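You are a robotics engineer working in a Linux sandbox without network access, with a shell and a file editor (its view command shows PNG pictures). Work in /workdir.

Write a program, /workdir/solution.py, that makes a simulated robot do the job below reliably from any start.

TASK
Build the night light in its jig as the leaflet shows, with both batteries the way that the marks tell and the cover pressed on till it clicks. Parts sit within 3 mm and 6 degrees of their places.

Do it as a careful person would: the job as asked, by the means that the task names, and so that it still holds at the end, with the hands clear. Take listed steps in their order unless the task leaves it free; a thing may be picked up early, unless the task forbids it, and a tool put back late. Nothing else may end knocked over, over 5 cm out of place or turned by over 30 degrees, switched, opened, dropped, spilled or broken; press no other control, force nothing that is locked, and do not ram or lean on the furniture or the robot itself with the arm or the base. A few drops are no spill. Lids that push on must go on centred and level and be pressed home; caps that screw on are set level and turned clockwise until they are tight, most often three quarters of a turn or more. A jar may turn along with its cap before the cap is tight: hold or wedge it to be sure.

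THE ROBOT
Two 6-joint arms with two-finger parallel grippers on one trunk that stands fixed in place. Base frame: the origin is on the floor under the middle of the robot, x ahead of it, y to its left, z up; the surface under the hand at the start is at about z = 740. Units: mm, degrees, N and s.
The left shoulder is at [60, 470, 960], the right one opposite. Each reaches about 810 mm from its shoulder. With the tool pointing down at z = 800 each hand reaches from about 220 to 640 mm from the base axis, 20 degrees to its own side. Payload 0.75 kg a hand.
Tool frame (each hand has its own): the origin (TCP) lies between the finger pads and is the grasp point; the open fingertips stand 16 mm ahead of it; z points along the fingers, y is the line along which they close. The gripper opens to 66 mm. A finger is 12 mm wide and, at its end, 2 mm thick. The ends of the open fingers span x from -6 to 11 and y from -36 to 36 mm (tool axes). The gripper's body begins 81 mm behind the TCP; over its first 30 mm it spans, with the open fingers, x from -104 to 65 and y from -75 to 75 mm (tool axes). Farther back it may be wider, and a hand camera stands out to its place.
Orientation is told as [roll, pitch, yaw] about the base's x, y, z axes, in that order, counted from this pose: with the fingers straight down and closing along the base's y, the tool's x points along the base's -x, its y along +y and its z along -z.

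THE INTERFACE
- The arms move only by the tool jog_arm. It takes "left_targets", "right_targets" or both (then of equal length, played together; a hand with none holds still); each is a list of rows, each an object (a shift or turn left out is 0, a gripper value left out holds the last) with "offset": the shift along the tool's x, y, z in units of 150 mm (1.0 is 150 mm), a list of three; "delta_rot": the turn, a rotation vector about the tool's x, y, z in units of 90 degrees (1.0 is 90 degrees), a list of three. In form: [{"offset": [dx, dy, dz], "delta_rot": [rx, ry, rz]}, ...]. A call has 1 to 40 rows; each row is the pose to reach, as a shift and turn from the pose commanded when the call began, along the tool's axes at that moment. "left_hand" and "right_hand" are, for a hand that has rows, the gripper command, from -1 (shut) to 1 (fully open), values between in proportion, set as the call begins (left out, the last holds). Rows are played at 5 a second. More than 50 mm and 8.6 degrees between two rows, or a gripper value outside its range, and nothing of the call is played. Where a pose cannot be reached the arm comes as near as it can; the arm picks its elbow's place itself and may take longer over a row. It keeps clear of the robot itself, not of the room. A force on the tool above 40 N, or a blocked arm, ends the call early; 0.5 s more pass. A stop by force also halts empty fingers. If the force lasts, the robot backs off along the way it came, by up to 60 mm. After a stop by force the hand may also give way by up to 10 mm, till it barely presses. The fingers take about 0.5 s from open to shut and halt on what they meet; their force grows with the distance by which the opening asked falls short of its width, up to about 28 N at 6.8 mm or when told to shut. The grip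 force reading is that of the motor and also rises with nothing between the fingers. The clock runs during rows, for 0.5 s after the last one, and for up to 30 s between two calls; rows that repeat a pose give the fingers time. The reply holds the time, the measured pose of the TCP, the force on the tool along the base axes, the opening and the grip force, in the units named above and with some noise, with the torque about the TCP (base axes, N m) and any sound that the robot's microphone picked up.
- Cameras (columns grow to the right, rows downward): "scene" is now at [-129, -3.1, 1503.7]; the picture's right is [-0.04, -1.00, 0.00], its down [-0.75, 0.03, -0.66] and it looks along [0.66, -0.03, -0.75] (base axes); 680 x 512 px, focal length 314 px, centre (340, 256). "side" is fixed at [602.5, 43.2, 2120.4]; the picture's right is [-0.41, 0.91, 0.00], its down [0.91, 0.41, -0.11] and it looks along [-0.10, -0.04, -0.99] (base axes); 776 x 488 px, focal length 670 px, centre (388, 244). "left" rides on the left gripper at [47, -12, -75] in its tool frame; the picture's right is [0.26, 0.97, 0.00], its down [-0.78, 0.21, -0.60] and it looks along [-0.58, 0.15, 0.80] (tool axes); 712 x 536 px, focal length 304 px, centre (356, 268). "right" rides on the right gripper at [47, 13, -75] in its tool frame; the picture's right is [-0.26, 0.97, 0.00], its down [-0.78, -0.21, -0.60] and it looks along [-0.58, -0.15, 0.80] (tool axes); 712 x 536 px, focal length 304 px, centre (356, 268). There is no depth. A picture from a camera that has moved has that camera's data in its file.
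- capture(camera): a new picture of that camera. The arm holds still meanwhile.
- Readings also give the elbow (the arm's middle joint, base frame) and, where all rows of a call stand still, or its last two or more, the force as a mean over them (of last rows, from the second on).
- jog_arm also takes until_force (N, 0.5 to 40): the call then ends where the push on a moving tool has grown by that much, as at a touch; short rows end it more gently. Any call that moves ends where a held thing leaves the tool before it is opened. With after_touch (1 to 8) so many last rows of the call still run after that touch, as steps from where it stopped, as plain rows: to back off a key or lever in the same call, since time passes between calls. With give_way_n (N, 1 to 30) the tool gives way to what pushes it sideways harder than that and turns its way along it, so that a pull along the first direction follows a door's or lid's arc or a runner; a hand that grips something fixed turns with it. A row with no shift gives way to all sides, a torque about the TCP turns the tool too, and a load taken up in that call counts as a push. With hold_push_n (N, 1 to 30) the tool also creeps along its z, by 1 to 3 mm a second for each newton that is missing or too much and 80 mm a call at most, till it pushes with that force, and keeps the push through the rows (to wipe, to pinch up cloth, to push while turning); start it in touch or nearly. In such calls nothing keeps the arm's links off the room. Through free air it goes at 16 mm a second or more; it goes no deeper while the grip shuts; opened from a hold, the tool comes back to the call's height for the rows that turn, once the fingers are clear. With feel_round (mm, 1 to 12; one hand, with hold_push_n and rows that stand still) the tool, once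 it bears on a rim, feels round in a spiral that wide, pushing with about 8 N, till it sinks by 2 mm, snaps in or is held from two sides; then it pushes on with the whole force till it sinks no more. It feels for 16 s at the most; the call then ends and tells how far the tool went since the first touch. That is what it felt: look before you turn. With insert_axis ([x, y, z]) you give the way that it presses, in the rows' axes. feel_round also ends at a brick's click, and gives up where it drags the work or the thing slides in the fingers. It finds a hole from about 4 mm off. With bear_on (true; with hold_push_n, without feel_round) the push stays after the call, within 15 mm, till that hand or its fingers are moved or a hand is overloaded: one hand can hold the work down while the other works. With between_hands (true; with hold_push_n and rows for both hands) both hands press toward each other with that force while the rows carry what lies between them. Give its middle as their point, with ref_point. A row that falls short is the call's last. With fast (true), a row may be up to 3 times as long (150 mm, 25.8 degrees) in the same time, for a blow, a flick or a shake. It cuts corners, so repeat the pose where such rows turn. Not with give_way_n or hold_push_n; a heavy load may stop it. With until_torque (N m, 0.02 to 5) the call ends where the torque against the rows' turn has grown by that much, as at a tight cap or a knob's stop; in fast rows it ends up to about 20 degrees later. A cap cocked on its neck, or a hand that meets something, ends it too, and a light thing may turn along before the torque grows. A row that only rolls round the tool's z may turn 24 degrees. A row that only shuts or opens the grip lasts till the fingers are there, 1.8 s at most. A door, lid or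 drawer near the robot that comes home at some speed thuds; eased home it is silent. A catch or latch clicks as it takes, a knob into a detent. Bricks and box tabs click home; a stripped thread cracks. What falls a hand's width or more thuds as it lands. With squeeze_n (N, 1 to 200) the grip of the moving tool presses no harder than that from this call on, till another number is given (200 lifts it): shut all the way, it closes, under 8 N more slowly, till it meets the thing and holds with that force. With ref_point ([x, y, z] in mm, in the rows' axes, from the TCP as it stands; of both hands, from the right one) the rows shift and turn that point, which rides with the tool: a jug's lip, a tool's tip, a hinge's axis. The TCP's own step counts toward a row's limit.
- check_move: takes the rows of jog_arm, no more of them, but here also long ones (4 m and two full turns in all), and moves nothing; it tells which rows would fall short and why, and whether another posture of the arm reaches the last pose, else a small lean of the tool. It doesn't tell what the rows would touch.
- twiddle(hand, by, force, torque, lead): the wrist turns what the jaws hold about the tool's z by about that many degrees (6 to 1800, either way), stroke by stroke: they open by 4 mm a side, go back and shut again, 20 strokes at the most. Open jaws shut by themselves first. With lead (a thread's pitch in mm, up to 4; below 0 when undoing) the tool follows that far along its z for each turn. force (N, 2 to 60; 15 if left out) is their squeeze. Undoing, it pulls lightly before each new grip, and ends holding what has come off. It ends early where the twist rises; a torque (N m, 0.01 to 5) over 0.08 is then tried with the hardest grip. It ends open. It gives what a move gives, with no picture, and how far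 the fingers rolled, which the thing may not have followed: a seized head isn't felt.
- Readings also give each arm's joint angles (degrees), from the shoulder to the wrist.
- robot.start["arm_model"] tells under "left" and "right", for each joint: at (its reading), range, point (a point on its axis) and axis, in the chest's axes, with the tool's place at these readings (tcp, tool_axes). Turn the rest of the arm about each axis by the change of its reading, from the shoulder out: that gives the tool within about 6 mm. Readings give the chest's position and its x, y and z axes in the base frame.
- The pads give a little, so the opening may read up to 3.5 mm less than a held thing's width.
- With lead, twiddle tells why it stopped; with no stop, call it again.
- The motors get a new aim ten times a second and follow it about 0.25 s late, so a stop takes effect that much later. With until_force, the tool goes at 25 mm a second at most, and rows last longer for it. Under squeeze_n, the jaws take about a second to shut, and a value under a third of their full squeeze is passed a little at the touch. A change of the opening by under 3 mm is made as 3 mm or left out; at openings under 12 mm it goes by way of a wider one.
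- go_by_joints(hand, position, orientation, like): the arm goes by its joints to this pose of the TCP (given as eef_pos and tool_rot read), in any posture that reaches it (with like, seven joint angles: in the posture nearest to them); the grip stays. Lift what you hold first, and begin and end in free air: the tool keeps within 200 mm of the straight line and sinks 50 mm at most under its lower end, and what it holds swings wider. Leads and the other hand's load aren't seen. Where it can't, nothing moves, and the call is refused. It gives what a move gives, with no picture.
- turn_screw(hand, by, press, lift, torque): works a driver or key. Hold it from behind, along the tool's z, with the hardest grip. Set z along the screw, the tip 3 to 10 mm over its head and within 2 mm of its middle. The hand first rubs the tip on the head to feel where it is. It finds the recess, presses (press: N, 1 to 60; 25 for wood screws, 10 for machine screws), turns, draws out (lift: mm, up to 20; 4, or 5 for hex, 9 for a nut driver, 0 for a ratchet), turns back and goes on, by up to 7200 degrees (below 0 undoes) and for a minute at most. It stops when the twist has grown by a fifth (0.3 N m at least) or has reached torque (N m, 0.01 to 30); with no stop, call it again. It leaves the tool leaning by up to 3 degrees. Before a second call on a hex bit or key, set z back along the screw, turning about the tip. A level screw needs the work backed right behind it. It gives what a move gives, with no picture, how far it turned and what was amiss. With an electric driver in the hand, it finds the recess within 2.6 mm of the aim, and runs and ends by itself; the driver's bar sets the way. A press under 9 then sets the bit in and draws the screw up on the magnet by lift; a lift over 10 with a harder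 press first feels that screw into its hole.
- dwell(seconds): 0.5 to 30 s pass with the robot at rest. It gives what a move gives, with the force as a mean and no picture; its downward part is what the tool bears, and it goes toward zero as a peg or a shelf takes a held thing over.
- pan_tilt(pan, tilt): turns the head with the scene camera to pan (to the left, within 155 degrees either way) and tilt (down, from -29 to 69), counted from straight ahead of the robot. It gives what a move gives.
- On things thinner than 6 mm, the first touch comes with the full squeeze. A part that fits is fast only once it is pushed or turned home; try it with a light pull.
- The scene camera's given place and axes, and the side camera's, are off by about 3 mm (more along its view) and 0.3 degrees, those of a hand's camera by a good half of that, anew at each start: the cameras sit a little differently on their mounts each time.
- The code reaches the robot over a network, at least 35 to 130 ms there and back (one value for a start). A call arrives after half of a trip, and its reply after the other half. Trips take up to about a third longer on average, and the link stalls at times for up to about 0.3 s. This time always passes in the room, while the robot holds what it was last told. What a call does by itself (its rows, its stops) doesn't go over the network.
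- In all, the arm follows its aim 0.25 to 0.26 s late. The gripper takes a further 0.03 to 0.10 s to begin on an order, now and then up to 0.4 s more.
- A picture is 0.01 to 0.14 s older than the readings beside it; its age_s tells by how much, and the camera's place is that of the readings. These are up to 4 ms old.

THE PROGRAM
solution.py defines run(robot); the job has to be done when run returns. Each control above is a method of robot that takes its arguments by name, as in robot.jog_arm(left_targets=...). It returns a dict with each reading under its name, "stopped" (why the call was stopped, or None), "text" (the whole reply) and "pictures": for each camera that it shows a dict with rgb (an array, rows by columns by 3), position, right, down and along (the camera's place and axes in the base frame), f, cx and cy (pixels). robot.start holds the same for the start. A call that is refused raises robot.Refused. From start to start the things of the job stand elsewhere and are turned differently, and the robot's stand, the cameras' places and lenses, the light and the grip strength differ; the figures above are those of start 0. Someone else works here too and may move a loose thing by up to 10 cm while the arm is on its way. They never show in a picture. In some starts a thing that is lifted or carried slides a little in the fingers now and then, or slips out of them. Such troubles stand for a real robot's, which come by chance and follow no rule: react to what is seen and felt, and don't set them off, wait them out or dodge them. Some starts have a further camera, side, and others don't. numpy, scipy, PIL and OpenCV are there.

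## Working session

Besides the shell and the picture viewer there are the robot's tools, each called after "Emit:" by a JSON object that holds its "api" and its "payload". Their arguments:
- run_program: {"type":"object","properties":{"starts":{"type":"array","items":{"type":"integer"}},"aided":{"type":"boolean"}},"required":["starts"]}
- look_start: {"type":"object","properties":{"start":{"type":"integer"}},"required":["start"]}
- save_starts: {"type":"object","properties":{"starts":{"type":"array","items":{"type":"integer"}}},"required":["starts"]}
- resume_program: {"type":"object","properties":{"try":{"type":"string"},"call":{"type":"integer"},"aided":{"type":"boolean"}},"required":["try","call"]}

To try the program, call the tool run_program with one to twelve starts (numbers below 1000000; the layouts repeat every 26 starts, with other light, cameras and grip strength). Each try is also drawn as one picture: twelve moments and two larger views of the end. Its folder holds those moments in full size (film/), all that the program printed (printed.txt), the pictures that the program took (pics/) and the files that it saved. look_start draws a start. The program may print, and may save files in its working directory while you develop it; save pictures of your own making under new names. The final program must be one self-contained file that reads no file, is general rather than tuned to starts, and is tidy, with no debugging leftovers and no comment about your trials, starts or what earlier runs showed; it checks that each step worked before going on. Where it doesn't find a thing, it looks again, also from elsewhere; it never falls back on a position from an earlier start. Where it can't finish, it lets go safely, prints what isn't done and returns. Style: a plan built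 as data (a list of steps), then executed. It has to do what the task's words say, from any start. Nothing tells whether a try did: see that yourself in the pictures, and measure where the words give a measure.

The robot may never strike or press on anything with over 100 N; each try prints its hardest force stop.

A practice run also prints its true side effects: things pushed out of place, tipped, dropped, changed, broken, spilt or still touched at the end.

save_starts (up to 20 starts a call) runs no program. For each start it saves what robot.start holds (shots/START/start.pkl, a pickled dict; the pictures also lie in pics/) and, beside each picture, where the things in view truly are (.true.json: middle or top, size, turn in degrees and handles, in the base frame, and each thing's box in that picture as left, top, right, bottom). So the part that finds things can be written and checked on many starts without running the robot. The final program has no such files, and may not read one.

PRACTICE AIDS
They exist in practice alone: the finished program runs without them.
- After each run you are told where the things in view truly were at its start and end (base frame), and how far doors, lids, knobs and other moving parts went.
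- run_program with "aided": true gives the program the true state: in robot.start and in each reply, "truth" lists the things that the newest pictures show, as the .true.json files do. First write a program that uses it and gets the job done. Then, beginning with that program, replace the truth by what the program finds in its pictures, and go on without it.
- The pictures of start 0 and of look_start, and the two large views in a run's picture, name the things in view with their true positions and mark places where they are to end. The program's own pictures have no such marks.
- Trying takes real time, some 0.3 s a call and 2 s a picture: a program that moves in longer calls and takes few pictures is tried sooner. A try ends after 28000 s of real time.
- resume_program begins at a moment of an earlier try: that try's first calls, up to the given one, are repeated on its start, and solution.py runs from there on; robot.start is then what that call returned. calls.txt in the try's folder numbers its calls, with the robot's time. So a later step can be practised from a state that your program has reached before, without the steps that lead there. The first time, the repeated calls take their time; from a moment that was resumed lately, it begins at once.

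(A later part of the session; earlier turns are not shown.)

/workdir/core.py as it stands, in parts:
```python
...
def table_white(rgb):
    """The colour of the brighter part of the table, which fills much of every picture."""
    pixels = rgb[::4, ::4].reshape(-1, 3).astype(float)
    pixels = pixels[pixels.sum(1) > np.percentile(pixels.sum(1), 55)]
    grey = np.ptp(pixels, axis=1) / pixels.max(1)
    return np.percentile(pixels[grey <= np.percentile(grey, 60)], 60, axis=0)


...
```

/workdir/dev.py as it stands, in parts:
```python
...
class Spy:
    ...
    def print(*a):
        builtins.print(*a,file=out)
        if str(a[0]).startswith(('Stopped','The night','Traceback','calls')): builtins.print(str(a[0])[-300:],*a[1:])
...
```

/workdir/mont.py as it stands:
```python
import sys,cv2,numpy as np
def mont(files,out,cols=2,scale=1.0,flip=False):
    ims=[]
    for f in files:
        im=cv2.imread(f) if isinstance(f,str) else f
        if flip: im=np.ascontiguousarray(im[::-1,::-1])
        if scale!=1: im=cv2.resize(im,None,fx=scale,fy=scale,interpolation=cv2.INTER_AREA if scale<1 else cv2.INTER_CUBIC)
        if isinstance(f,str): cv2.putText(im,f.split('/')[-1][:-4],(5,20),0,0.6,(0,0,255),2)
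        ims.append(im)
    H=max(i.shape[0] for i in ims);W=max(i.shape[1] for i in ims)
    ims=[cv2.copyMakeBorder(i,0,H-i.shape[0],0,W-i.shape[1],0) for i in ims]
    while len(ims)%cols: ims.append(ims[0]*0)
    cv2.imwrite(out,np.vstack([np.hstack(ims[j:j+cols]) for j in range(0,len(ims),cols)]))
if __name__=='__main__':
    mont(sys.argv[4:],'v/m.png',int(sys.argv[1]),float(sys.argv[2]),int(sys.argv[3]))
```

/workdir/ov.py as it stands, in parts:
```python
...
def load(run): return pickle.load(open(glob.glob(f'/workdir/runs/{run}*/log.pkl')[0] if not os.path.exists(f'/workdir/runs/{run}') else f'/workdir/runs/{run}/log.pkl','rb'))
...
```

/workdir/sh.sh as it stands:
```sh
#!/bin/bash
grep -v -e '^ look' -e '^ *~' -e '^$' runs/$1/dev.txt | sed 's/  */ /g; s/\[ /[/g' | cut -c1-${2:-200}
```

Emit:
{"api": "run_program", "payload": {"starts": [47,48,51,62,65,79,64,56,68,75,76,66], "aided": true}}

```text
start 47: the program ran to its end; ended at 598 s after 329 calls; force stops 0; side effects: none; picture: runs/023_start47/film.png
truly, at the start (base frame, mm): light bar middle [550.0, 260.0, 759.0], turned -90.0 degrees; meadow pane middle [485.0, -250.0, 776.0], turned -90.0 degrees; mountain pane middle [550.0, -250.0, 795.0], turned -90.0 degrees; sun pane middle [615.0, -250.0, 814.0], turned -90.0 degrees; battery middle [457.0, 199.0, 755.0], turned -101.0 degrees; battery middle [362.0, -11.0, 747.0], turned 41.0 degrees; wooden cover middle [677.0, 296.0, 768.0], turned 28.0 degrees; night light chassis middle [540.0, 0.0, 764.0], turned -90.0 degrees
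truly, at the end (base frame, mm): light bar middle [539.0, -1.0, 777.0], turned -90.0 degrees; meadow pane middle [527.0, -1.0, 815.0], turned -90.0 degrees; mountain pane middle [540.0, 0.0, 834.0], turned -90.0 degrees; sun pane middle [547.0, 0.0, 852.0], turned -90.0 degrees; battery middle [540.0, 29.0, 765.0], turned -90.0 degrees; battery middle [540.0, -29.0, 765.0], turned -90.0 degrees; wooden cover middle [540.0, 0.0, 775.0], turned -90.0 degrees
The night light is built.
calls 329 pictures 119 real 1173 cpu 107 MB 251

start 48: the program ran to its end; ended at 582 s after 326 calls; force stops 0; side effects: none; picture: runs/023_start48/film.png
truly, at the start (base frame, mm): light bar middle [550.0, 260.0, 759.0], turned -90.0 degrees; meadow pane middle [485.0, -250.0, 776.0], turned -90.0 degrees; mountain pane middle [550.0, -250.0, 795.0], turned -90.0 degrees; sun pane middle [615.0, -250.0, 814.0], turned -90.0 degrees; battery middle [451.0, 199.0, 755.0], turned 40.0 degrees; battery middle [432.0, 32.0, 747.0], turned 121.0 degrees; wooden cover middle [348.0, 84.0, 761.0], turned -88.0 degrees; night light chassis middle [540.0, 0.0, 764.0], turned -90.0 degrees
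truly, at the end (base frame, mm): light bar middle [540.0, 1.0, 777.0], turned -90.0 degrees; meadow pane middle [528.0, 1.0, 815.0], turned -90.0 degrees; mountain pane middle [540.0, 1.0, 834.0], turned -90.0 degrees; sun pane middle [552.0, 1.0, 852.0], turned -90.0 degrees; battery middle [540.0, 29.0, 765.0], turned -90.0 degrees; battery middle [540.0, -29.0, 766.0], turned -90.0 degrees; wooden cover middle [540.0, 0.0, 775.0], turned -90.0 degrees
The night light is built.
calls 326 pictures 116 real 1052 cpu 43 MB 233

start 51: the program ran to its end; ended at 598 s after 341 calls; force stops 0; side effects: none; picture: runs/023_start51/film.png
truly, at the start (base frame, mm): light bar middle [550.0, 160.0, 759.0], turned -90.0 degrees; meadow pane middle [485.0, -350.0, 776.0], turned -90.0 degrees; mountain pane middle [550.0, -350.0, 795.0], turned -90.0 degrees; sun pane middle [615.0, -350.0, 814.0], turned -90.0 degrees; battery middle [426.0, 258.0, 753.0], turned -5.0 degrees; battery middle [394.0, -29.0, 747.0], turned 85.0 degrees; wooden cover middle [690.0, 246.0, 765.0], turned 125.0 degrees; night light chassis middle [540.0, -100.0, 764.0], turned -90.0 degrees
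truly, at the end (base frame, mm): light bar middle [540.0, -100.0, 777.0], turned -90.0 degrees; meadow pane middle [528.0, -99.0, 815.0], turned -90.0 degrees; mountain pane middle [540.0, -100.0, 834.0], turned -91.0 degrees; sun pane middle [552.0, -99.0, 852.0], turned -90.0 degrees; battery middle [540.0, -129.0, 765.0], turned -90.0 degrees; wooden cover middle [540.0, -100.0, 775.0], turned 90.0 degrees
The night light is built.
calls 341 pictures 118 real 1123 cpu 60 MB 267

start 62: the program ran to its end; ended at 441 s after 247 calls; force stops 0; side effects: none; picture: runs/023_start62/film.png
truly, at the start (base frame, mm): light bar middle [550.0, 260.0, 759.0], turned -90.0 degrees; meadow pane middle [485.0, -250.0, 776.0], turned -90.0 degrees; mountain pane middle [550.0, -250.0, 795.0], turned -90.0 degrees; sun pane middle [615.0, -250.0, 814.0], turned -90.0 degrees; battery middle [442.0, 35.0, 747.0], turned 23.0 degrees; battery middle [420.0, 221.0, 752.0], turned -5.0 degrees; wooden cover middle [618.0, 288.0, 769.0], turned 96.0 degrees; night light chassis middle [540.0, 0.0, 764.0], turned -90.0 degrees
truly, at the end (base frame, mm): light bar middle [550.0, 260.0, 759.0], turned -90.0 degrees; meadow pane middle [485.0, -250.0, 776.0], turned -90.0 degrees; mountain pane middle [550.0, -251.0, 795.0], turned -90.0 degrees; sun pane middle [615.0, -250.0, 814.0], turned -90.0 degrees; battery middle [416.0, 4.0, 747.0], turned 0.0 degrees; battery middle [540.0, 29.0, 766.0], turned -90.0 degrees; wooden cover middle [618.0, 288.0, 769.0], turned 96.0 degrees
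Stopped because the second battery is not where it was. Not done: fit the second battery; fit the light bar; fit the cover; fit the meadow pane; fit the mountain pane; fit the sun pane; take the hands clear
calls 247 pictures 81 real 791 cpu 43 MB 189

start 65: the program ran to its end; ended at 535 s after 299 calls; force stops 1, the hardest at 40 N; side effects: none; picture: runs/023_start65/film.png
truly, at the start (base frame, mm): light bar middle [550.0, 310.0, 759.0], turned -90.0 degrees; meadow pane middle [485.0, -200.0, 776.0], turned -90.0 degrees; mountain pane middle [550.0, -200.0, 795.0], turned -90.0 degrees; sun pane middle [615.0, -200.0, 814.0], turned -90.0 degrees; battery middle [367.0, 121.0, 747.0], turned -22.0 degrees; battery middle [503.0, 353.0, 755.0], turned 98.0 degrees; wooden cover middle [620.0, 310.0, 769.0], turned -90.0 degrees; night light chassis middle [540.0, 50.0, 764.0], turned -90.0 degrees
truly, at the end (base frame, mm): light bar middle [539.0, 51.0, 777.0], turned -90.0 degrees; meadow pane middle [527.0, 50.0, 815.0], turned -90.0 degrees; mountain pane middle [539.0, 50.0, 834.0], turned -90.0 degrees; sun pane middle [552.0, 51.0, 852.0], turned -90.0 degrees; battery middle [540.0, 21.0, 765.0], turned -90.0 degrees; battery middle [540.0, 79.0, 765.0], turned -90.0 degrees; wooden cover middle [540.0, 50.0, 775.0], turned -90.0 degrees
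The night light is built.
calls 299 pictures 108 real 1014 cpu 43 MB 229

start 79: the program ran to its end; ended at 547 s after 312 calls; force stops 0; side effects: none; picture: runs/023_start79/film.png
truly, at the start (base frame, mm): light bar middle [550.0, 160.0, 759.0], turned -90.0 degrees; meadow pane middle [485.0, -350.0, 776.0], turned -90.0 degrees; mountain pane middle [550.0, -350.0, 795.0], turned -90.0 degrees; sun pane middle [615.0, -350.0, 814.0], turned -90.0 degrees; battery middle [414.0, -134.0, 747.0], turned -63.0 degrees; battery middle [402.0, -203.0, 747.0], turned 13.0 degrees; wooden cover middle [643.0, -108.0, 761.0], turned 98.0 degrees; night light chassis middle [540.0, -100.0, 764.0], turned -90.0 degrees
truly, at the end (base frame, mm): light bar middle [541.0, -100.0, 777.0], turned -90.0 degrees; meadow pane middle [529.0, -100.0, 815.0], turned -90.0 degrees; mountain pane middle [541.0, -99.0, 834.0], turned -90.0 degrees; sun pane middle [552.0, -99.0, 852.0], turned -90.0 degrees; battery middle [540.0, -71.0, 765.0], turned -90.0 degrees; battery middle [540.0, -129.0, 765.0], turned -90.0 degrees; wooden cover middle [540.0, -100.0, 775.0], turned 90.0 degrees
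The night light is built.
calls 312 pictures 112 real 1004 cpu 47 MB 247

start 64: the program ran to its end; ended at 638 s after 408 calls; force stops 0; side effects: lamp chassis was pushed out of place; picture: runs/023_start64/film.png
truly, at the start (base frame, mm): light bar middle [550.0, 160.0, 759.0], turned -90.0 degrees; meadow pane middle [485.0, -350.0, 776.0], turned -90.0 degrees; mountain pane middle [550.0, -350.0, 795.0], turned -90.0 degrees; sun pane middle [615.0, -350.0, 814.0], turned -90.0 degrees; battery middle [572.0, 321.0, 747.0], turned -75.0 degrees; battery middle [477.0, -157.0, 747.0], turned 61.0 degrees; wooden cover middle [649.0, 140.0, 769.0], turned -109.0 degrees; night light chassis middle [540.0, -100.0, 764.0], turned -90.0 degrees
truly, at the end (base frame, mm): light bar middle [550.0, 160.0, 759.0], turned -90.0 degrees; meadow pane middle [485.0, -350.0, 776.0], turned -90.0 degrees; mountain pane middle [550.0, -350.0, 795.0], turned -90.0 degrees; sun pane middle [615.0, -350.0, 814.0], turned -90.0 degrees; battery middle [572.0, 321.0, 747.0], turned -75.0 degrees; battery middle [545.0, -126.0, 772.0], turned -91.0 degrees; wooden cover middle [649.0, 140.0, 769.0], turned -109.0 degrees; night light chassis middle [545.0, -155.0, 771.0], turned -91.0 degrees
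Stopped because it would not stay in place. Not done: fit the second battery; fit the light bar; fit the cover; fit the meadow pane; fit the mountain pane; fit the sun pane; take the hands clear
calls 408 pictures 141 real 1185 cpu 55 MB 244

start 56: the program ran to its end; ended at 550 s after 318 calls; force stops 0; side effects: none; picture: runs/023_start56/film.png
truly, at the start (base frame, mm): light bar middle [550.0, 260.0, 759.0], turned -90.0 degrees; meadow pane middle [485.0, -250.0, 776.0], turned -90.0 degrees; mountain pane middle [550.0, -250.0, 795.0], turned -90.0 degrees; sun pane middle [615.0, -250.0, 814.0], turned -90.0 degrees; battery middle [406.0, 96.0, 747.0], turned 153.0 degrees; battery middle [681.0, 96.0, 747.0], turned 64.0 degrees; wooden cover middle [620.0, 260.0, 769.0], turned -90.0 degrees; night light chassis middle [540.0, 0.0, 764.0], turned -90.0 degrees
truly, at the end (base frame, mm): light bar middle [540.0, 0.0, 777.0], turned -90.0 degrees; meadow pane middle [528.0, 0.0, 815.0], turned -90.0 degrees; mountain pane middle [540.0, 0.0, 834.0], turned -90.0 degrees; sun pane middle [552.0, 0.0, 852.0], turned -90.0 degrees; battery middle [540.0, 29.0, 766.0], turned -89.0 degrees; battery middle [540.0, -29.0, 766.0], turned -90.0 degrees; wooden cover middle [540.0, 0.0, 775.0], turned 90.0 degrees
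The night light is built.
calls 318 pictures 114 real 1019 cpu 49 MB 241

start 68: the program ran to its end; ended at 555 s after 316 calls; force stops 0; side effects: none; picture: runs/023_start68/film.png
truly, at the start (base frame, mm): light bar middle [550.0, 310.0, 759.0], turned -90.0 degrees; meadow pane middle [485.0, -200.0, 776.0], turned -90.0 degrees; mountain pane middle [550.0, -200.0, 795.0], turned -90.0 degrees; sun pane middle [615.0, -200.0, 814.0], turned -90.0 degrees; battery middle [620.0, 245.0, 755.0], turned -6.0 degrees; battery middle [736.0, 304.0, 747.0], turned 103.0 degrees; wooden cover middle [335.0, 29.0, 761.0], turned -67.0 degrees; night light chassis middle [540.0, 50.0, 764.0], turned -90.0 degrees
truly, at the end (base frame, mm): light bar middle [540.0, 50.0, 777.0], turned -90.0 degrees; meadow pane middle [529.0, 50.0, 815.0], turned -90.0 degrees; mountain pane middle [540.0, 50.0, 834.0], turned -90.0 degrees; sun pane middle [553.0, 50.0, 852.0], turned -90.0 degrees; battery middle [541.0, 21.0, 766.0], turned -90.0 degrees; battery middle [540.0, 79.0, 765.0], turned -90.0 degrees; wooden cover middle [540.0, 50.0, 775.0], turned 90.0 degrees
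The night light is built.
calls 316 pictures 114 real 1020 cpu 41 MB 230

start 75: the program ran to its end; ended at 578 s after 329 calls; force stops 0; side effects: none; picture: runs/023_start75/film.png
truly, at the start (base frame, mm): light bar middle [550.0, 260.0, 759.0], turned -90.0 degrees; meadow pane middle [485.0, -250.0, 776.0], turned -90.0 degrees; mountain pane middle [550.0, -250.0, 795.0], turned -90.0 degrees; sun pane middle [615.0, -250.0, 814.0], turned -90.0 degrees; battery middle [692.0, 266.0, 747.0], turned 154.0 degrees; battery middle [608.0, 252.0, 755.0], turned 88.0 degrees; wooden cover middle [326.0, 59.0, 761.0], turned 171.0 degrees
truly, at the end (base frame, mm): light bar middle [541.0, 0.0, 777.0], turned -90.0 degrees; meadow pane middle [528.0, 0.0, 815.0], turned -90.0 degrees; mountain pane middle [540.0, 0.0, 834.0], turned -90.0 degrees; sun pane middle [552.0, 0.0, 852.0], turned -90.0 degrees; battery middle [540.0, 29.0, 765.0], turned -90.0 degrees; battery middle [540.0, -29.0, 765.0], turned -90.0 degrees; wooden cover middle [540.0, 0.0, 775.0], turned -90.0 degrees
The night light is built.
calls 329 pictures 116 real 1074 cpu 43 MB 232

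start 76: the program ran to its end; ended at 698 s after 409 calls; force stops 22, the hardest at 58 N; side effects: none; picture: runs/023_start76/film.png
truly, at the start (base frame, mm): light bar middle [550.0, 260.0, 759.0], turned -90.0 degrees; meadow pane middle [485.0, -250.0, 776.0], turned -90.0 degrees; mountain pane middle [550.0, -250.0, 795.0], turned -90.0 degrees; sun pane middle [615.0, -250.0, 814.0], turned -90.0 degrees; battery middle [428.0, 55.0, 747.0], turned -21.0 degrees; battery middle [656.0, 128.0, 747.0], turned -98.0 degrees; wooden cover middle [632.0, 301.0, 769.0], turned -89.0 degrees; night light chassis middle [540.0, 0.0, 764.0], turned -90.0 degrees
truly, at the end (base frame, mm): light bar middle [540.0, 0.0, 777.0], turned -90.0 degrees; meadow pane middle [528.0, 0.0, 815.0], turned -90.0 degrees; mountain pane middle [540.0, 0.0, 834.0], turned -90.0 degrees; sun pane middle [552.0, 0.0, 852.0], turned -90.0 degrees; battery middle [540.0, -29.0, 765.0], turned -90.0 degrees; battery middle [540.0, 29.0, 766.0], turned -90.0 degrees; wooden cover middle [540.0, 0.0, 775.0], turned -90.0 degrees
The night light is built.
calls 409 pictures 122 real 1242 cpu 57 MB 254

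start 66: the program ran to its end; ended at 713 s after 363 calls; force stops 2, the hardest at 40 N; side effects: none; picture: runs/023_start66/film.png
truly, at the start (base frame, mm): light bar middle [600.0, 210.0, 759.0], turned -90.0 degrees; meadow pane middle [535.0, -300.0, 776.0], turned -90.0 degrees; mountain pane middle [600.0, -300.0, 795.0], turned -90.0 degrees; sun pane middle [665.0, -300.0, 814.0], turned -90.0 degrees; battery middle [446.0, -53.0, 747.0], turned 100.0 degrees; battery middle [662.0, 211.0, 755.0], turned -12.0 degrees; wooden cover middle [454.0, 207.0, 766.0], turned 73.0 degrees; night light chassis middle [590.0, -50.0, 764.0], turned -90.0 degrees
truly, at the end (base frame, mm): light bar middle [590.0, -51.0, 777.0], turned -90.0 degrees; meadow pane middle [578.0, -50.0, 815.0], turned -90.0 degrees; mountain pane middle [591.0, -50.0, 834.0], turned -90.0 degrees; sun pane middle [598.0, -50.0, 852.0], turned -90.0 degrees; battery middle [591.0, -79.0, 765.0], turned -90.0 degrees; battery middle [590.0, -21.0, 765.0], turned -90.0 degrees; wooden cover middle [590.0, -50.0, 775.0], turned 90.0 degrees
The night light is built.
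calls 363 pictures 126 real 1333 cpu 140 MB 271
```

```bash
cd /workdir && ./sm.sh 023 | cut -c1-700; ./sh.sh 023_start64 190 | head -70
```

```text
023_start47 [firs] srch(9 cover False) L3. push+ [seco] L5r-6. push- push+ [ligh] srch(37 cover False) srch(38 cover False) srch(40 cover True) L0>rest L1. [cove] L1. push+ [mead] R1... [moun] R1. [sun] R2. [withdraw] | The night light is built. | calls 329 pictures 119 real 1173 cpu 107 MB 251
023_start48 [firs] L3. push- push- push- [seco] L1>rest R1. push+ [ligh] L1. [cove] R1. push+ [mead] R1. [moun] R1. [sun] R1. [withdraw] | The night light is built. | calls 326 pictures 116 real 1052 cpu 43 MB 233
023_start51 [firs] L2>rest R1. push+ [seco] R1 [ligh] L1>rest R1.. [cove] L2>rest {#182 the cover is not where it was} srch(59 cover True) L16r4. push- push+ [mead] R0. [moun] R0. [sun] R0. [withdraw] | The night light is built. | calls 341 pictures 118 real 1123 cpu 60 MB 267
023_start56 [firs] L3. push+ [seco] L0>rest L19er-6>rest R1. push+ [ligh] L1. [cove] R1. push+ [mead] R1.. [moun] R1. [sun] R1. [withdraw] | The night light is built. | calls 318 pictures 114 real 1019 cpu 49 MB 241
023_start62 [firs] L2r6. push+ [seco] L5 {#65 the second battery is not where it was} srch(23 second battery True) R5r12 {#74 the second battery is not where it was} R3. {#106 the second battery can't be seen in the hand} {#111 the second battery can't be seen in the hand} ASIDE {#114 the right arm can't get there from where it stands} R3 {#129 the second battery is not where it was} R5. {#160 the second battery can't be seen in the hand} {#165 the second battery can't be seen in the hand} ASIDE {#168 the right arm can't get there from where it stands} R3 {#183 the second battery is not where it was} R7 {#190 the second battery is not where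 it was} R7r6. {#223 the second battery can't be see
023_start64 [firs] R6r-6. push+ [seco] srch(21 second battery False) srch(23 second battery True) R0. push- R0. push- R0. push- push- push- R0. push- push- push- R0. push- push- push- R0. push- R0. push- [withdraw] | Stopped because it would not stay in place. Not done: fit the second b | calls 408 pictures 141 real 1185 cpu 55 MB 244
023_start65 [firs] L18er25>rest L1. push+ [seco] L3r6. push+ [ligh] L3r3. [cove] L0. push+ [mead] R2.. [moun] R2 <!#241 jog_arm stops so far: 1, the hardest at 40 N stopped in row 8 (right hand): the force on the tool passed> {#241 the right arm was stopped: stopped in row 8 (right hand): the force on the to}. [sun] R2. [withdraw] | The night light is built. | calls 299 pictures 108 real 1014 cpu 43 MB 229
023_start66 [firs] {#26 neither hand can take the first battery to its seat} {#28 neither hand can take the first battery to its seat} {#30 neither hand can take the first battery to its seat} {#32 neither hand can take the first battery to its seat} L14r6. push- push+ [seco] R8r-12. push+ [ligh] L1>rest <!#140 jog_arm stops so far: 1, the hardest at 40 N stopped in row 8 (left hand): the force on the tool passed > {#140 the left arm was stopped: stopped in row 8 (left hand): the force on the tool} R9.. [cove] srch(63 cover False) L0>rest R6r4. push+ [mead] R2. [moun] R3.. [sun] R21r6 <!#339 jog_arm stops so far: 2, the hardest at 40 N stopped in row 10 (right hand): the force on the tool pa
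023_start68 [firs] L9er-6>rest L5r-18. push+ [seco] L2. push- push+ [ligh] L0.. [cove] L2r4. push+ [mead] R2. [moun] R2.. [sun] R2. [withdraw] | The night light is built. | calls 316 pictures 114 real 1020 cpu 41 MB 230
023_start75 [firs] L3>rest L3r6. push+ [seco] L0>rest R3. push+ [ligh] L1. [cove] L3r4. push+ [mead] R1... [moun] R1. [sun] R2. [withdraw] | The night light is built. | calls 329 pictures 116 real 1074 cpu 43 MB 232
023_start76 [firs] L12er12>rest L2. push+ [seco] L5r6. push- push+ [ligh] L2r3 <!#149 jog_arm stops so far: 1, the hardest at 40 N stopped in row 7 (left hand): the force on the tool passed > {#149 the left arm was stopped: stopped in row 7 (left hand): the force on the tool} <!#151 jog_arm stops so far: 2, the hardest at 40 N stopped in row 4 (left hand): the force on the tool passed > {#151 the left arm was stopped: stopped in row 4 (left hand): the force on the tool} <!#153 jog_arm stops so far: 3, the hardest at 40 N stopped in row 4 (left hand): the force on the tool passed > {#153 the left arm was stopped: stopped in row 4 (left hand): the force on the tool} ASIDE <!#155 jog_arm stops 
023_start79 [firs] R1. push+ [seco] R0. push+ [ligh] L1>rest R1 <!#129 jog_arm stopped in row 7 (right hand): the held thing left the tool; the commanded pose is now the measu> {#129 the right arm was stopped: stopped in row 7 (right hand): the held thing left} R2. [cove] R29r18. push+ [mead] R0.. [moun] R0. [sun] R0. [withdraw] | The night light is built. | calls 312 pictures 112 real 1004 cpu 47 MB 247
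== 0 make_way #0
== 1 take_stock #4
 survey 0 (#6) jig 540 -100 -90; tray 551 160 -90; rack 556 -352 -90; leafle 750 -84 -92; cover 656 142 71; light 553 160 -90; first 478 -159 57; second 516 -423 -13
== 2 study_jig left #6
== 3 study_jig right #15
== 4 seat first battery #24
 - locate #24
 ?9 tray True 0.00 of 15 s0.0 / 1.00 of 21 s0.0 moved [0.4 -0. -0. 0. 0. 0. ] 
 plan first battery right w14/25 cost 6.2 along -4 z -2 lean -6 cam up roll -6 (1 s)
 - pick #26
 ?10 rack True 0.00 of 45 s0.0 / 0.97 of 51 s0.0 moved [-0.1 0. -0. -0. 0. 0. ] 
 gap 12.6 F 29.6 off plan [0.1 -0. 0.7 -0. -0.2 -0. ]
 - insert #37
 peck [-0.6 2.5 2.1 0.5 0.4 -0.1]
 misfit 20 over 2.9 beside 1.7 [-0.3 2.1 2.2 0.4 0.7 0. ] vs truth [0.9 5.2 -0.4] 0.4
 !#55 jog_arm 11 heard: snap
 pushed (6, 11) True moved [-1.2 0.3 -5.6]
 - release #56
== 5 seat second battery #58
 - locate #58
 search 21 second battery False 
 survey 22 (#65) second 545 -70 -101
 search 23 second battery True [540.1 -68.2 769.4]
 plan second battery right w14/25 cost 0.8 along -2 z -2 lean -30 cam up roll 0 (0 s)
 - pick #68
 gap 12.6 F 30.1 off plan [-0.3 -0. -1.7 -0. -0.2 0. ]
 - insert #80
 ?29 jig False 0.34 of 325 s0.9 / 0.40 of 321 s1.7 moved [0. 0. 0. 0. 0. 0.] vs truth [2. 61.2 -27.4] 0.2
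 ?31 jig False 0.36 of 325 s0.7 / 0.40 of 323 s2.2 moved [0. 0. 0. 0. 0. 0.] vs truth [1.1 64.2 -20.3] 1.2
 ?33 jig False 0.35 of 328 s1.2 / 0.38 of 323 s2.1 moved [0. 0. 0. 0. 0. 0.] vs truth [1.1 63.3 -17.3] 1.2
 peck [-3. 3.2 5.1 0.6 0.8 0. ]
 ?35 jig False 0.49 of 334 s0.8 / 0.51 of 338 s0.9 moved [0. 0. 0. 0. 0. 0.] vs truth [-1. 59.3 -6.3] 1.2
 misfit 35 over 5.2 beside 4.3 [-2.7 3.3 5.1 0.6 0.3 -0.2] vs truth [1.4 4. -1.2] 1.0
 pushed (6, 11) False moved [2.7 2.7 -0.1]
 - release #99
 - locate #101
 ?37 jig True 0.58 of 345 s0.6 / 0.60 of 346 s0.5 moved [0.2 0.2 -0.2 0.1 -0.1 0. ] vs truth [-4. 57.3 -6.3] 1.2
 misfit 37 over 6.4 beside 7.8 [-5.4 5.3 6. 1.6 1. -0.9] vs truth [1.4 4.7 -0.3] 0.3
 ?38 jig True 0.62 of 370 s0.7 / 0.62 of 369 s0.3 moved [0.3 0.1 -0.4 -0. -0.1 0. ] vs truth [-4. 57.3 -6.3] 1.2
 misfit 38 over 6.6 beside 7.9 [-5.5 5.3 6.2 1.6 1. -0.9] vs truth [1.4 4.8 -0.1] 0.3
 misfit 38 over 6.6 beside 7.9 [-5.5 5.3 6.2 1.6 1. -0.9] vs truth [1.4 4.8 -0.1] 0.3
 plan second battery right w14/25 cost 0.4 along -1 z -4 lean -12 cam up roll 0 (0 s)
 - pick #106
 ?39 jig False 0.46 of 319 s0.5 / 0.47 of 320 s0.5 moved [0. 0. 0. 0. 0. 0.] vs truth [-4. 57.3 -6.3] 1.2
 ?40 jig False 0.43 of 324 s0.6 / 0.43 of 327 s0.6 moved [0. 0. 0. 0. 0. 0.] vs truth [-3.9 57.3 -6.3] 1.2
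 ?41 jig False 0.46 of 317 s0.4 / 0.47 of 320 s0.7 moved [0. 0. 0. 0. 0. 0.] vs truth [-3.9 57.3 -6.3] 1.2
 gap 12.6 F 30.1 off plan [0.2 0. -1. 0. -0.2 0. ]
 - insert #118
 ?42 second battery True 0.69 of 12 s0.4 / 0.69 of 12 s0.3 moved [0.3 -0.2 -0.2 -0. -1.1 0.2] vs truth [2. 4.5 -0.8] 0.4
 ?43 jig False 0.35 of 300 s0.6 / 0.48 of 294 s2.8 moved [0. 0. 0. 0. 0. 0.] vs truth [2.1 62.3 -30.3] 0.2
 ?43 rack False 0.15 of 24 s0.1 / 0.17 of 25 s0.0 moved [0. 0. 0. 0. 0. 0.] 
 ?45 jig True 0.59 of 291 s0.7 / 0.63 of 294 s1.9 moved [0.1 0.2 -0.2 0. -0. 0. ] vs truth [6.1 64.3 -18.3] 0.2
 ?45 rack False 0.30 of 29 s0.1 / 0.56 of 30 s1.1 moved [0. 0. 0. 0. 0. 0.] 
 ?47 jig False 0.32 of 297 s0.5 / 0.36 of 293 s1.9 moved [0. 0. 0. 0. 0. 0.] vs truth [0.1 62.3 -18.3] 0.2
 ?47 rack False 0.24 of 25 s0.4 / 0.54 of 26 s0.9 moved [0. 0. 0. 0. 0. 0.] 
 peck [-1.5 2.6 6.2 0.4 0.5 -0.1]
 ?49 jig False 0.54 of 297 s1.0 / 0.55 of 293 s1.1 moved [0. 0. 0. 0. 0. 0.] vs truth [-0.9 61.3 -6.3] 0.2
 misfit 49 over 6.3 beside 3.0 [-1.4 2.5 6. 0.4 0.6 -0.1] vs truth [0.7 4.8 -0.3] 0.0
 pushed (6, 11) False moved [2.5 2.3 -0.1]
 - release #136
 - locate #138
 ?51 jig False 0.50 of 311 s0.4 / 0.52 of 308 s0.6 moved [0. 0. 0. 0. 0. 0.] vs truth [-3.9 59.3 -6.3] 1.2
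 misfit 51 over 6.5 beside 6.5 [-3.4 5.3 6. 1.3 1. -0.5] vs truth [1.5 4.8 -0.3] 0.7
 ?52 jig True 0.62 of 358 s0.6 / 0.62 of 359 s0.3 moved [0.3 -0.1 -0.2 -0. -0. -0. ] vs truth [-3.9 59.4 -6.4] 1.2
 misfit 52 over 6.5 beside 6.5 [-3.5 5.2 6.1 1.4 1.1 -0.5] vs truth [1.5 4.9 -0.2] 0.8
 misfit 52 over 6.5 beside 6.5 [-3.5 5.2 6.1 1.4 1.1 -0.5] vs truth [1.5 4.9 -0.2] 0.8
 plan second battery right w14/25 cost 0.4 along -1 z -4 lean -12 cam up roll 0 (0 s)
 - pick #143
 ?53 jig False 0.50 of 317 s0.4 / 0.51 of 318 s0.6 moved [0. 0. 0. 0. 0. 0.] vs truth [-3.8 59.4 -6.4] 1.2
 ?54 jig False 0.44 of 315 s0.8 / 0.48 of 319 s0.7 moved [0. 0. 0. 0. 0. 0.] vs truth [-3.8 59.4 -6.3] 1.2
```

```bash
cd /workdir && ./sh.sh 023_start62 190 | sed -n '/== 5/,$p' | head -40;  ./sh.sh 023_start76 150 | grep -n -B6 -m3 "stops so far" | cut -c1-230
```

```text
== 5 seat second battery #58
 - locate #58
 plan second battery left w14/25 cost 5.6 along 3 z 0 lean 42 cam up roll 0 (0 s)
 - pick #61
 ?22 second battery False 0.00 of 53 s0.0 / 0.00 of 50 s0.5 moved [0. 0. 0. 0. 0. 0.] vs truth [93.6 -23.1 -0.1] 34.2
 TROUBLE #65 the second battery is not where it was
 - locate #65
 ?23 second battery False 0.00 of 46 s0.0 / 0.00 of 46 s0.1 moved [0. 0. 0. 0. 0. 0.] vs truth [93.6 -23.1 -0.1] 34.2
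 search 23 second battery True [353. 51.9 747.7]
 ?whiter 0.00 look 24
 plan second battery right w14/25 cost 5.4 along 3 z -2 lean -12 cam up roll 12 (0 s)
 - pick #69
 ?whiter -0.00 look 25
 TROUBLE #74 the second battery is not where it was
 - locate #74
 ?whiter 0.00 look 26
 plan second battery right w14/25 cost 3.6 along 2 z -3 lean -24 cam down roll 0 (0 s)
 - pick #77
 ?27 second battery True 0.41 of 51 s0.9 / 0.83 of 49 s1.2 moved [-1.9 0.1 -0.7 0. -0.1 -0.3] vs truth [-11.1 0.1 -0.1] -0.8
 ?28 second battery True 0.56 of 52 s0.3 / 0.82 of 51 s1.0 moved [-0.5 -0.2 -0.4 0. 0.1 0.3] vs truth [-10.7 0.2 -0.1] -0.6
 gap 12.5 F 33.2 off plan [-1. 0. -0. 0. 0.1 -0. ]
 - insert #89
 ?30 second battery True 0.65 of 19 s0.5 / 0.70 of 18 s0.3 moved [0.3 0.1 1. 0. -0.2 0. ] vs truth [2.2 -19.8 0.7] -0.5
 ?31 jig True 0.63 of 256 s0.5 / 0.66 of 255 s0.8 moved [0. -0.2 -0.1 -0. -0. -0. ] vs truth [2. -4. 0.8] -0.6
 ?31 second battery False 0.25 of 40 s0.5 / 0.28 of 46 s0.3 moved [0. 0. 0. 0. 0. 0.] vs truth [1.8 -20. 0.2] -0.4
 ?32 second battery True 0.60 of 20 s0.3 / 0.68 of 19 s0.2 moved [0.2 -0.1 0.1 -0. 0. 0.1] vs truth [2. -19.6 0.3] -0.5
 ?33 jig True 0.66 of 289 s0.9 / 0.74 of 287 s1.3 moved [0.2 -0. 0.1 0.1 -0. 0.1] vs truth [1.9 -4.2 0.8] -0.6
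 ?33 second battery False 0.26 of 54 s1.0 / 0.35 of 56 s0.7 moved [0. 0. 0. 0. 0. 0.] vs truth [1.5 -19.7 -0.2] -0.5
 ?34 second battery True 0.66 of 18 s0.3 / 0.75 of 17 s0.4 moved [0.1 -0. 0.1 -0. 0.4 0. ] vs truth [1.4 -20. -0. ] -0.7
 ?35 second battery False 0.37 of 55 s0.5 / 0.38 of 55 s0.5 moved [0. 0. 0. 0. 0. 0.] vs truth [1.9 -20.1 -0.6] -0.7
 peck [-1.9 0.7 -0.7 0.2 0.4 -0.1]
 ?36 second battery False 0.04 of 17 s0.1 / 0.13 of 18 s1.5 moved [0. 0. 0. 0. 0. 0.] vs truth [2.4 -18.4 -7.2] -2.7
 ?37 second battery False 0.23 of 45 s1.3 / 0.38 of 50 s1.9 moved [0. 0. 0. 0. 0. 0.] vs truth [2. -18.4 -7.4] -2.6
 TROUBLE #106 the second battery can't be seen in the hand
 misfit 37 over -0.0 beside 1.9 [-1.8 0.4 -0.2 6.1 0.3 0. ] vs truth [2. -18.4 -7.4] -2.6
 - insert #107
 ?38 second battery False 0.12 of 21 s1.2 / 0.03 of 19 s0.2 moved [0. 0. 0. 0. 0. 0.] vs truth [2.3 -18.7 -6.9] -3.0
 ?39 jig True 0.66 of 278 s0.3 / 0.73 of 279 s1.3 moved [-0. 0. -0.1 0. -0. -0. ] vs truth [1.9 -5.3 0.8] -0.6
 ?39 tray False 0.45 of 13 s0.2 / 0.42 of 13 s0.1 moved [0. 0. 0. 0. 0. 0.] 
 ?39 second battery False 0.37 of 61 s1.1 / 0.36 of 63 s0.9 moved [0. 0. 0. 0. 0. 0.] vs truth [2.2 -19. -7. ] -3.0
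47- pushed (8, 14, 22, 30) True moved [0.3 -3.8 -5.1]
48-== 6 seat light bar #135
49- - locate #135
50- plan light bar left w36/47 cost 2.6 along -30 z -0 lean 32 cam up roll 3 (1 s)
51- - pick #138
52- gap 39.9 F 33.1 off plan [0.6 0.3 -0.8 -0.2 -0. -0.1]
53: !#149 jog_arm stops so far: 1, the hardest at 40 N stopped in row 7 (left hand): the force on the tool passed its limit at 40 N (the readings are fro
54- TROUBLE #149 the left arm was stopped: stopped in row 7 (left hand): the force on the tool passed its limit at 40 N (the readings are from after the 
55- - insert #150
56: !#151 jog_arm stops so far: 2, the hardest at 40 N stopped in row 4 (left hand): the force on the tool passed its limit at 40 N (the readings are fro
57- TROUBLE #151 the left arm was stopped: stopped in row 4 (left hand): the force on the tool passed its limit at 40 N (the readings are from after the 
58- - insert #152
59: !#153 jog_arm stops so far: 3, the hardest at 40 N stopped in row 4 (left hand): the force on the tool passed its limit at 40 N (the readings are fro
```

```bash
cd /workdir && python ov.py 023_start64 0 21 22 023_start62 21 23 24 26 27 28 cols=3 scale=0.9
```

```text
(no output)
```

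View /workdir/v/m.png

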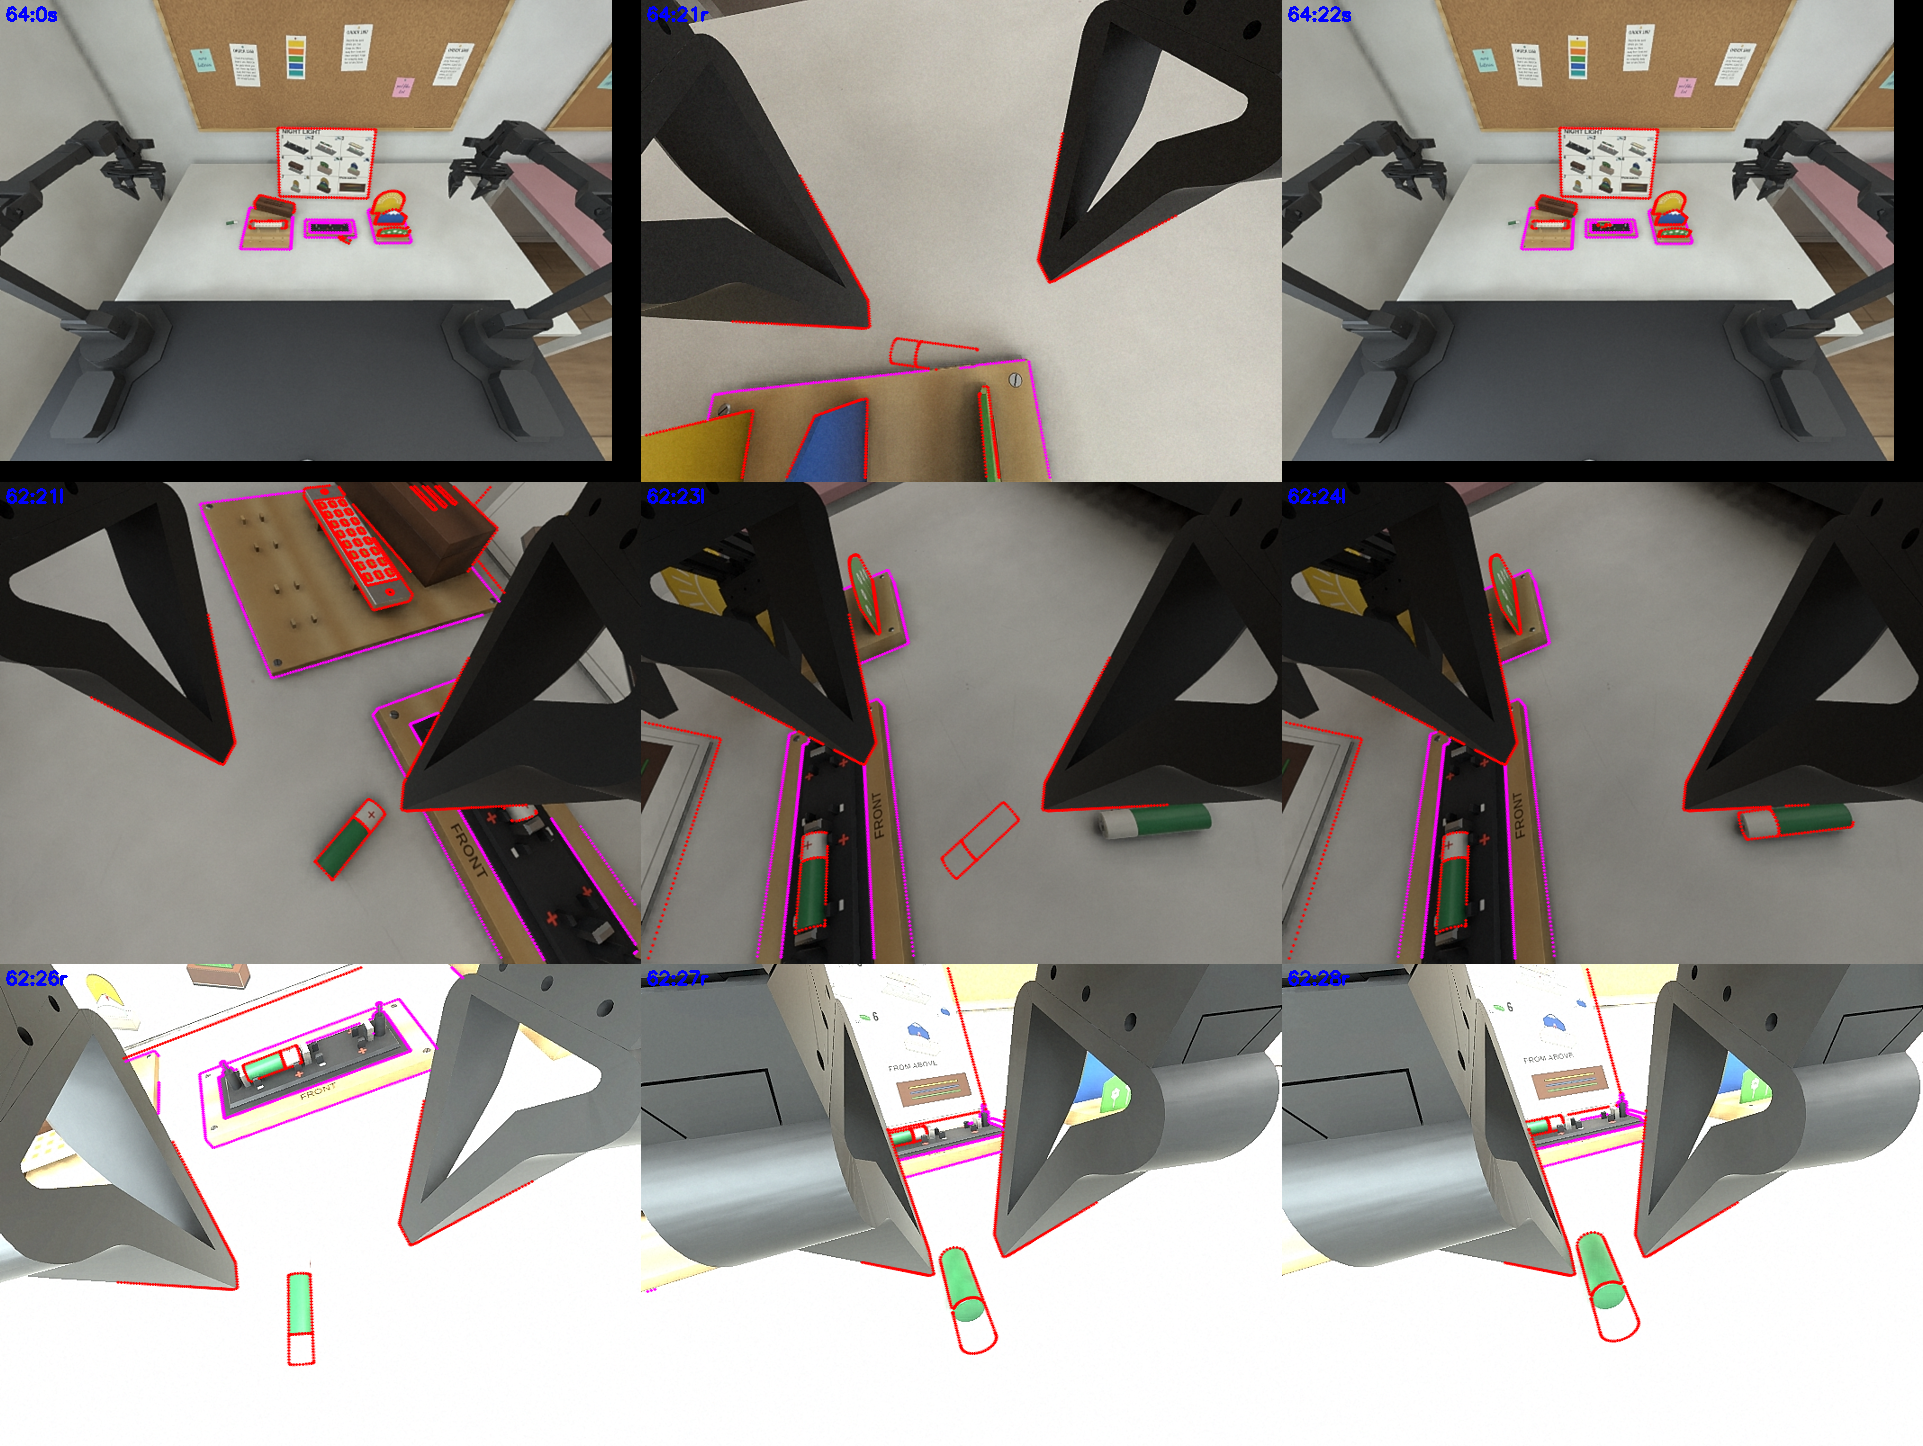

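```bash
cd /workdir && python - <<'E'
from ov import *
import json
from PIL import Image
for f in sorted(glob.glob('runs/0[12]*/log.pkl')):
    L=pickle.load(open(f,'rb'))['looks']
    if not L: continue
    out=f[5:17]
    for side in('scene','left','right'):
        ls=[l for l in L if l['side']==side]
        if not ls: continue
        l=ls[min(4,len(ls)-1)];rgb=cv2.imdecode(l['pic']['rgb'],1)
        out+=f"  {side} f{l['pic']['f']:.0f} {np.round(table_white(rgb)).astype(int)} sat{(rgb.min(2)>=250).mean():.2f}"
    print(out)
E
```

```text
018_start26/  scene f274 [174 166 150] sat0.00  left f304 [202 197 185] sat0.00  right f304 [195 196 186] sat0.00
018_start27/  scene f312 [202 197 187] sat0.00  left f304 [163 159 152] sat0.00  right f304 [191 183 172] sat0.00
018_start36/  scene f340 [201 193 179] sat0.00  left f304 [217 205 186] sat0.00  right f304 [183 182 172] sat0.00
018_start39/  scene f266 [198 193 185] sat0.00  left f304 [172 169 160] sat0.00  right f304 [181 182 174] sat0.00
019_start28/  scene f352 [217 211 200] sat0.00  left f304 [204 190 177] sat0.00  right f304 [229 220 207] sat0.00
019_start29/  scene f312 [192 186 176] sat0.00  left f304 [221 214 204] sat0.00  right f304 [162 168 169] sat0.00
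019_start30/  scene f322 [198 194 180] sat0.00  left f304 [165 153 140] sat0.00  right f304 [202 202 189] sat0.00
019_start32/  scene f257 [192 185 172] sat0.00  left f304 [218 223 217] sat0.00  right f304 [173 183 179] sat0.00
019_start34/  scene f266 [189 189 184] sat0.00  left f304 [199 194 181] sat0.00  right f304 [181 181 174] sat0.00
019_start38/  scene f333 [204 182 163] sat0.00  left f304 [152 149 140] sat0.00  right f304 [177 167 154] sat0.00
019_start40/  scene f338 [182 178 170] sat0.00  left f304 [151 145 136] sat0.00  right f304 [168 163 151] sat0.00
019_start42/  scene f334 [168 165 159] sat0.00  left f304 [166 170 165] sat0.00  right f304 [232 225 211] sat0.00
019_start49/  scene f347 [203 209 200] sat0.00  left f304 [158 156 148] sat0.00  right f304 [211 202 192] sat0.00
019_start50/  scene f318 [184 182 175] sat0.00  left f304 [178 175 167] sat0.00  right f304 [209 201 193] sat0.00
019_start52/  scene f329 [212 214 215] sat0.01  left f304 [237 231 218] sat0.00  right f304 [195 193 185] sat0.00
019_start53/  scene f259 [193 183 170] sat0.00  left f304 [208 200 184] sat0.00  right f304 [198 191 178] sat0.00
022_start31/  scene f299 [220 209 197] sat0.00  left f304 [192 189 181] sat0.00  right f304 [203 204 195] sat0.00
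022_start33/  scene f320 [220 215 206] sat0.00  left f304 [194 189 181] sat0.00  right f304 [213 216 209] sat0.00
022_start35/  scene f349 [231 223 211] sat0.00  left f304 [168 169 161] sat0.00  right f304 [198 189 173] sat0.00
022_start37/  scene f342 [221 215 204] sat0.00  left f304 [199 194 184] sat0.00  right f304 [179 177 167] sat0.00
022_start40/  scene f338 [182 178 170] sat0.00  left f304 [150 145 136] sat0.00  right f304 [168 163 151] sat0.00
022_start41/  scene f296 [201 193 178] sat0.00  left f304 [209 207 195] sat0.00  right f304 [231 223 208] sat0.00
022_start43/  scene f266 [199 196 186] sat0.00  left f304 [204 210 204] sat0.00  right f304 [232 230 221] sat0.00
022_start44/  scene f324 [222 214 202] sat0.00  left f304 [214 207 196] sat0.00  right f304 [201 207 200] sat0.00
022_start45/  scene f281 [196 198 194] sat0.00  left f304 [187 194 190] sat0.00  right f304 [222 216 205] sat0.00
022_start46/  scene f286 [205 205 190] sat0.00  left f304 [174 174 170] sat0.00  right f304 [175 178 174] sat0.00
022_start58/  scene f276 [190 194 189] sat0.00  left f304 [207 199 189] sat0.00  right f304 [218 216 206] sat0.00
022_start60/  scene f337 [190 192 185] sat0.00  left f304 [143 142 134] sat0.00  right f304 [209 204 190] sat0.00
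023_start47/  scene f321 [199 195 185] sat0.00  left f304 [215 206 192] sat0.00  right f304 [192 188 177] sat0.00
023_start48/  scene f269 [183 176 163] sat0.00  left f304 [215 210 196] sat0.00  right f304 [219 208 192] sat0.00
023_start51/  scene f258 [190 185 175] sat0.00  left f304 [210 210 204] sat0.00  right f304 [174 170 161] sat0.00
023_start56/  scene f292 [187 182 170] sat0.00  left f304 [186 185 173] sat0.00  right f304 [189 185 174] sat0.00
023_start62/  scene f301 [199 196 185] sat0.00  left f304 [139 137 131] sat0.00  right f304 [255 255 255] sat0.44
023_start64/  scene f265 [193 197 192] sat0.00  left f304 [223 217 206] sat0.00  right f304 [204 201 192] sat0.00
023_start65/  scene f330 [217 209 200] sat0.00  left f304 [216 212 200] sat0.00  right f304 [222 210 192] sat0.00
023_start66/  scene f333 [217 216 211] sat0.01  left f304 [192 188 178] sat0.00  right f304 [206 204 196] sat0.00
023_start68/  scene f324 [193 188 178] sat0.00  left f304 [160 154 142] sat0.00  right f304 [205 200 187] sat0.00
023_start75/  scene f308 [188 189 178] sat0.00  left f304 [180 173 159] sat0.00  right f304 [200 191 176] sat0.00
023_start76/  scene f329 [210 202 189] sat0.00  left f304 [157 162 155] sat0.00  right f304 [198 195 181] sat0.00
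023_start79/  scene f330 [216 207 189] sat0.00  left f304 [211 199 181] sat0.00  right f304 [218 203 183] sat0.00
```

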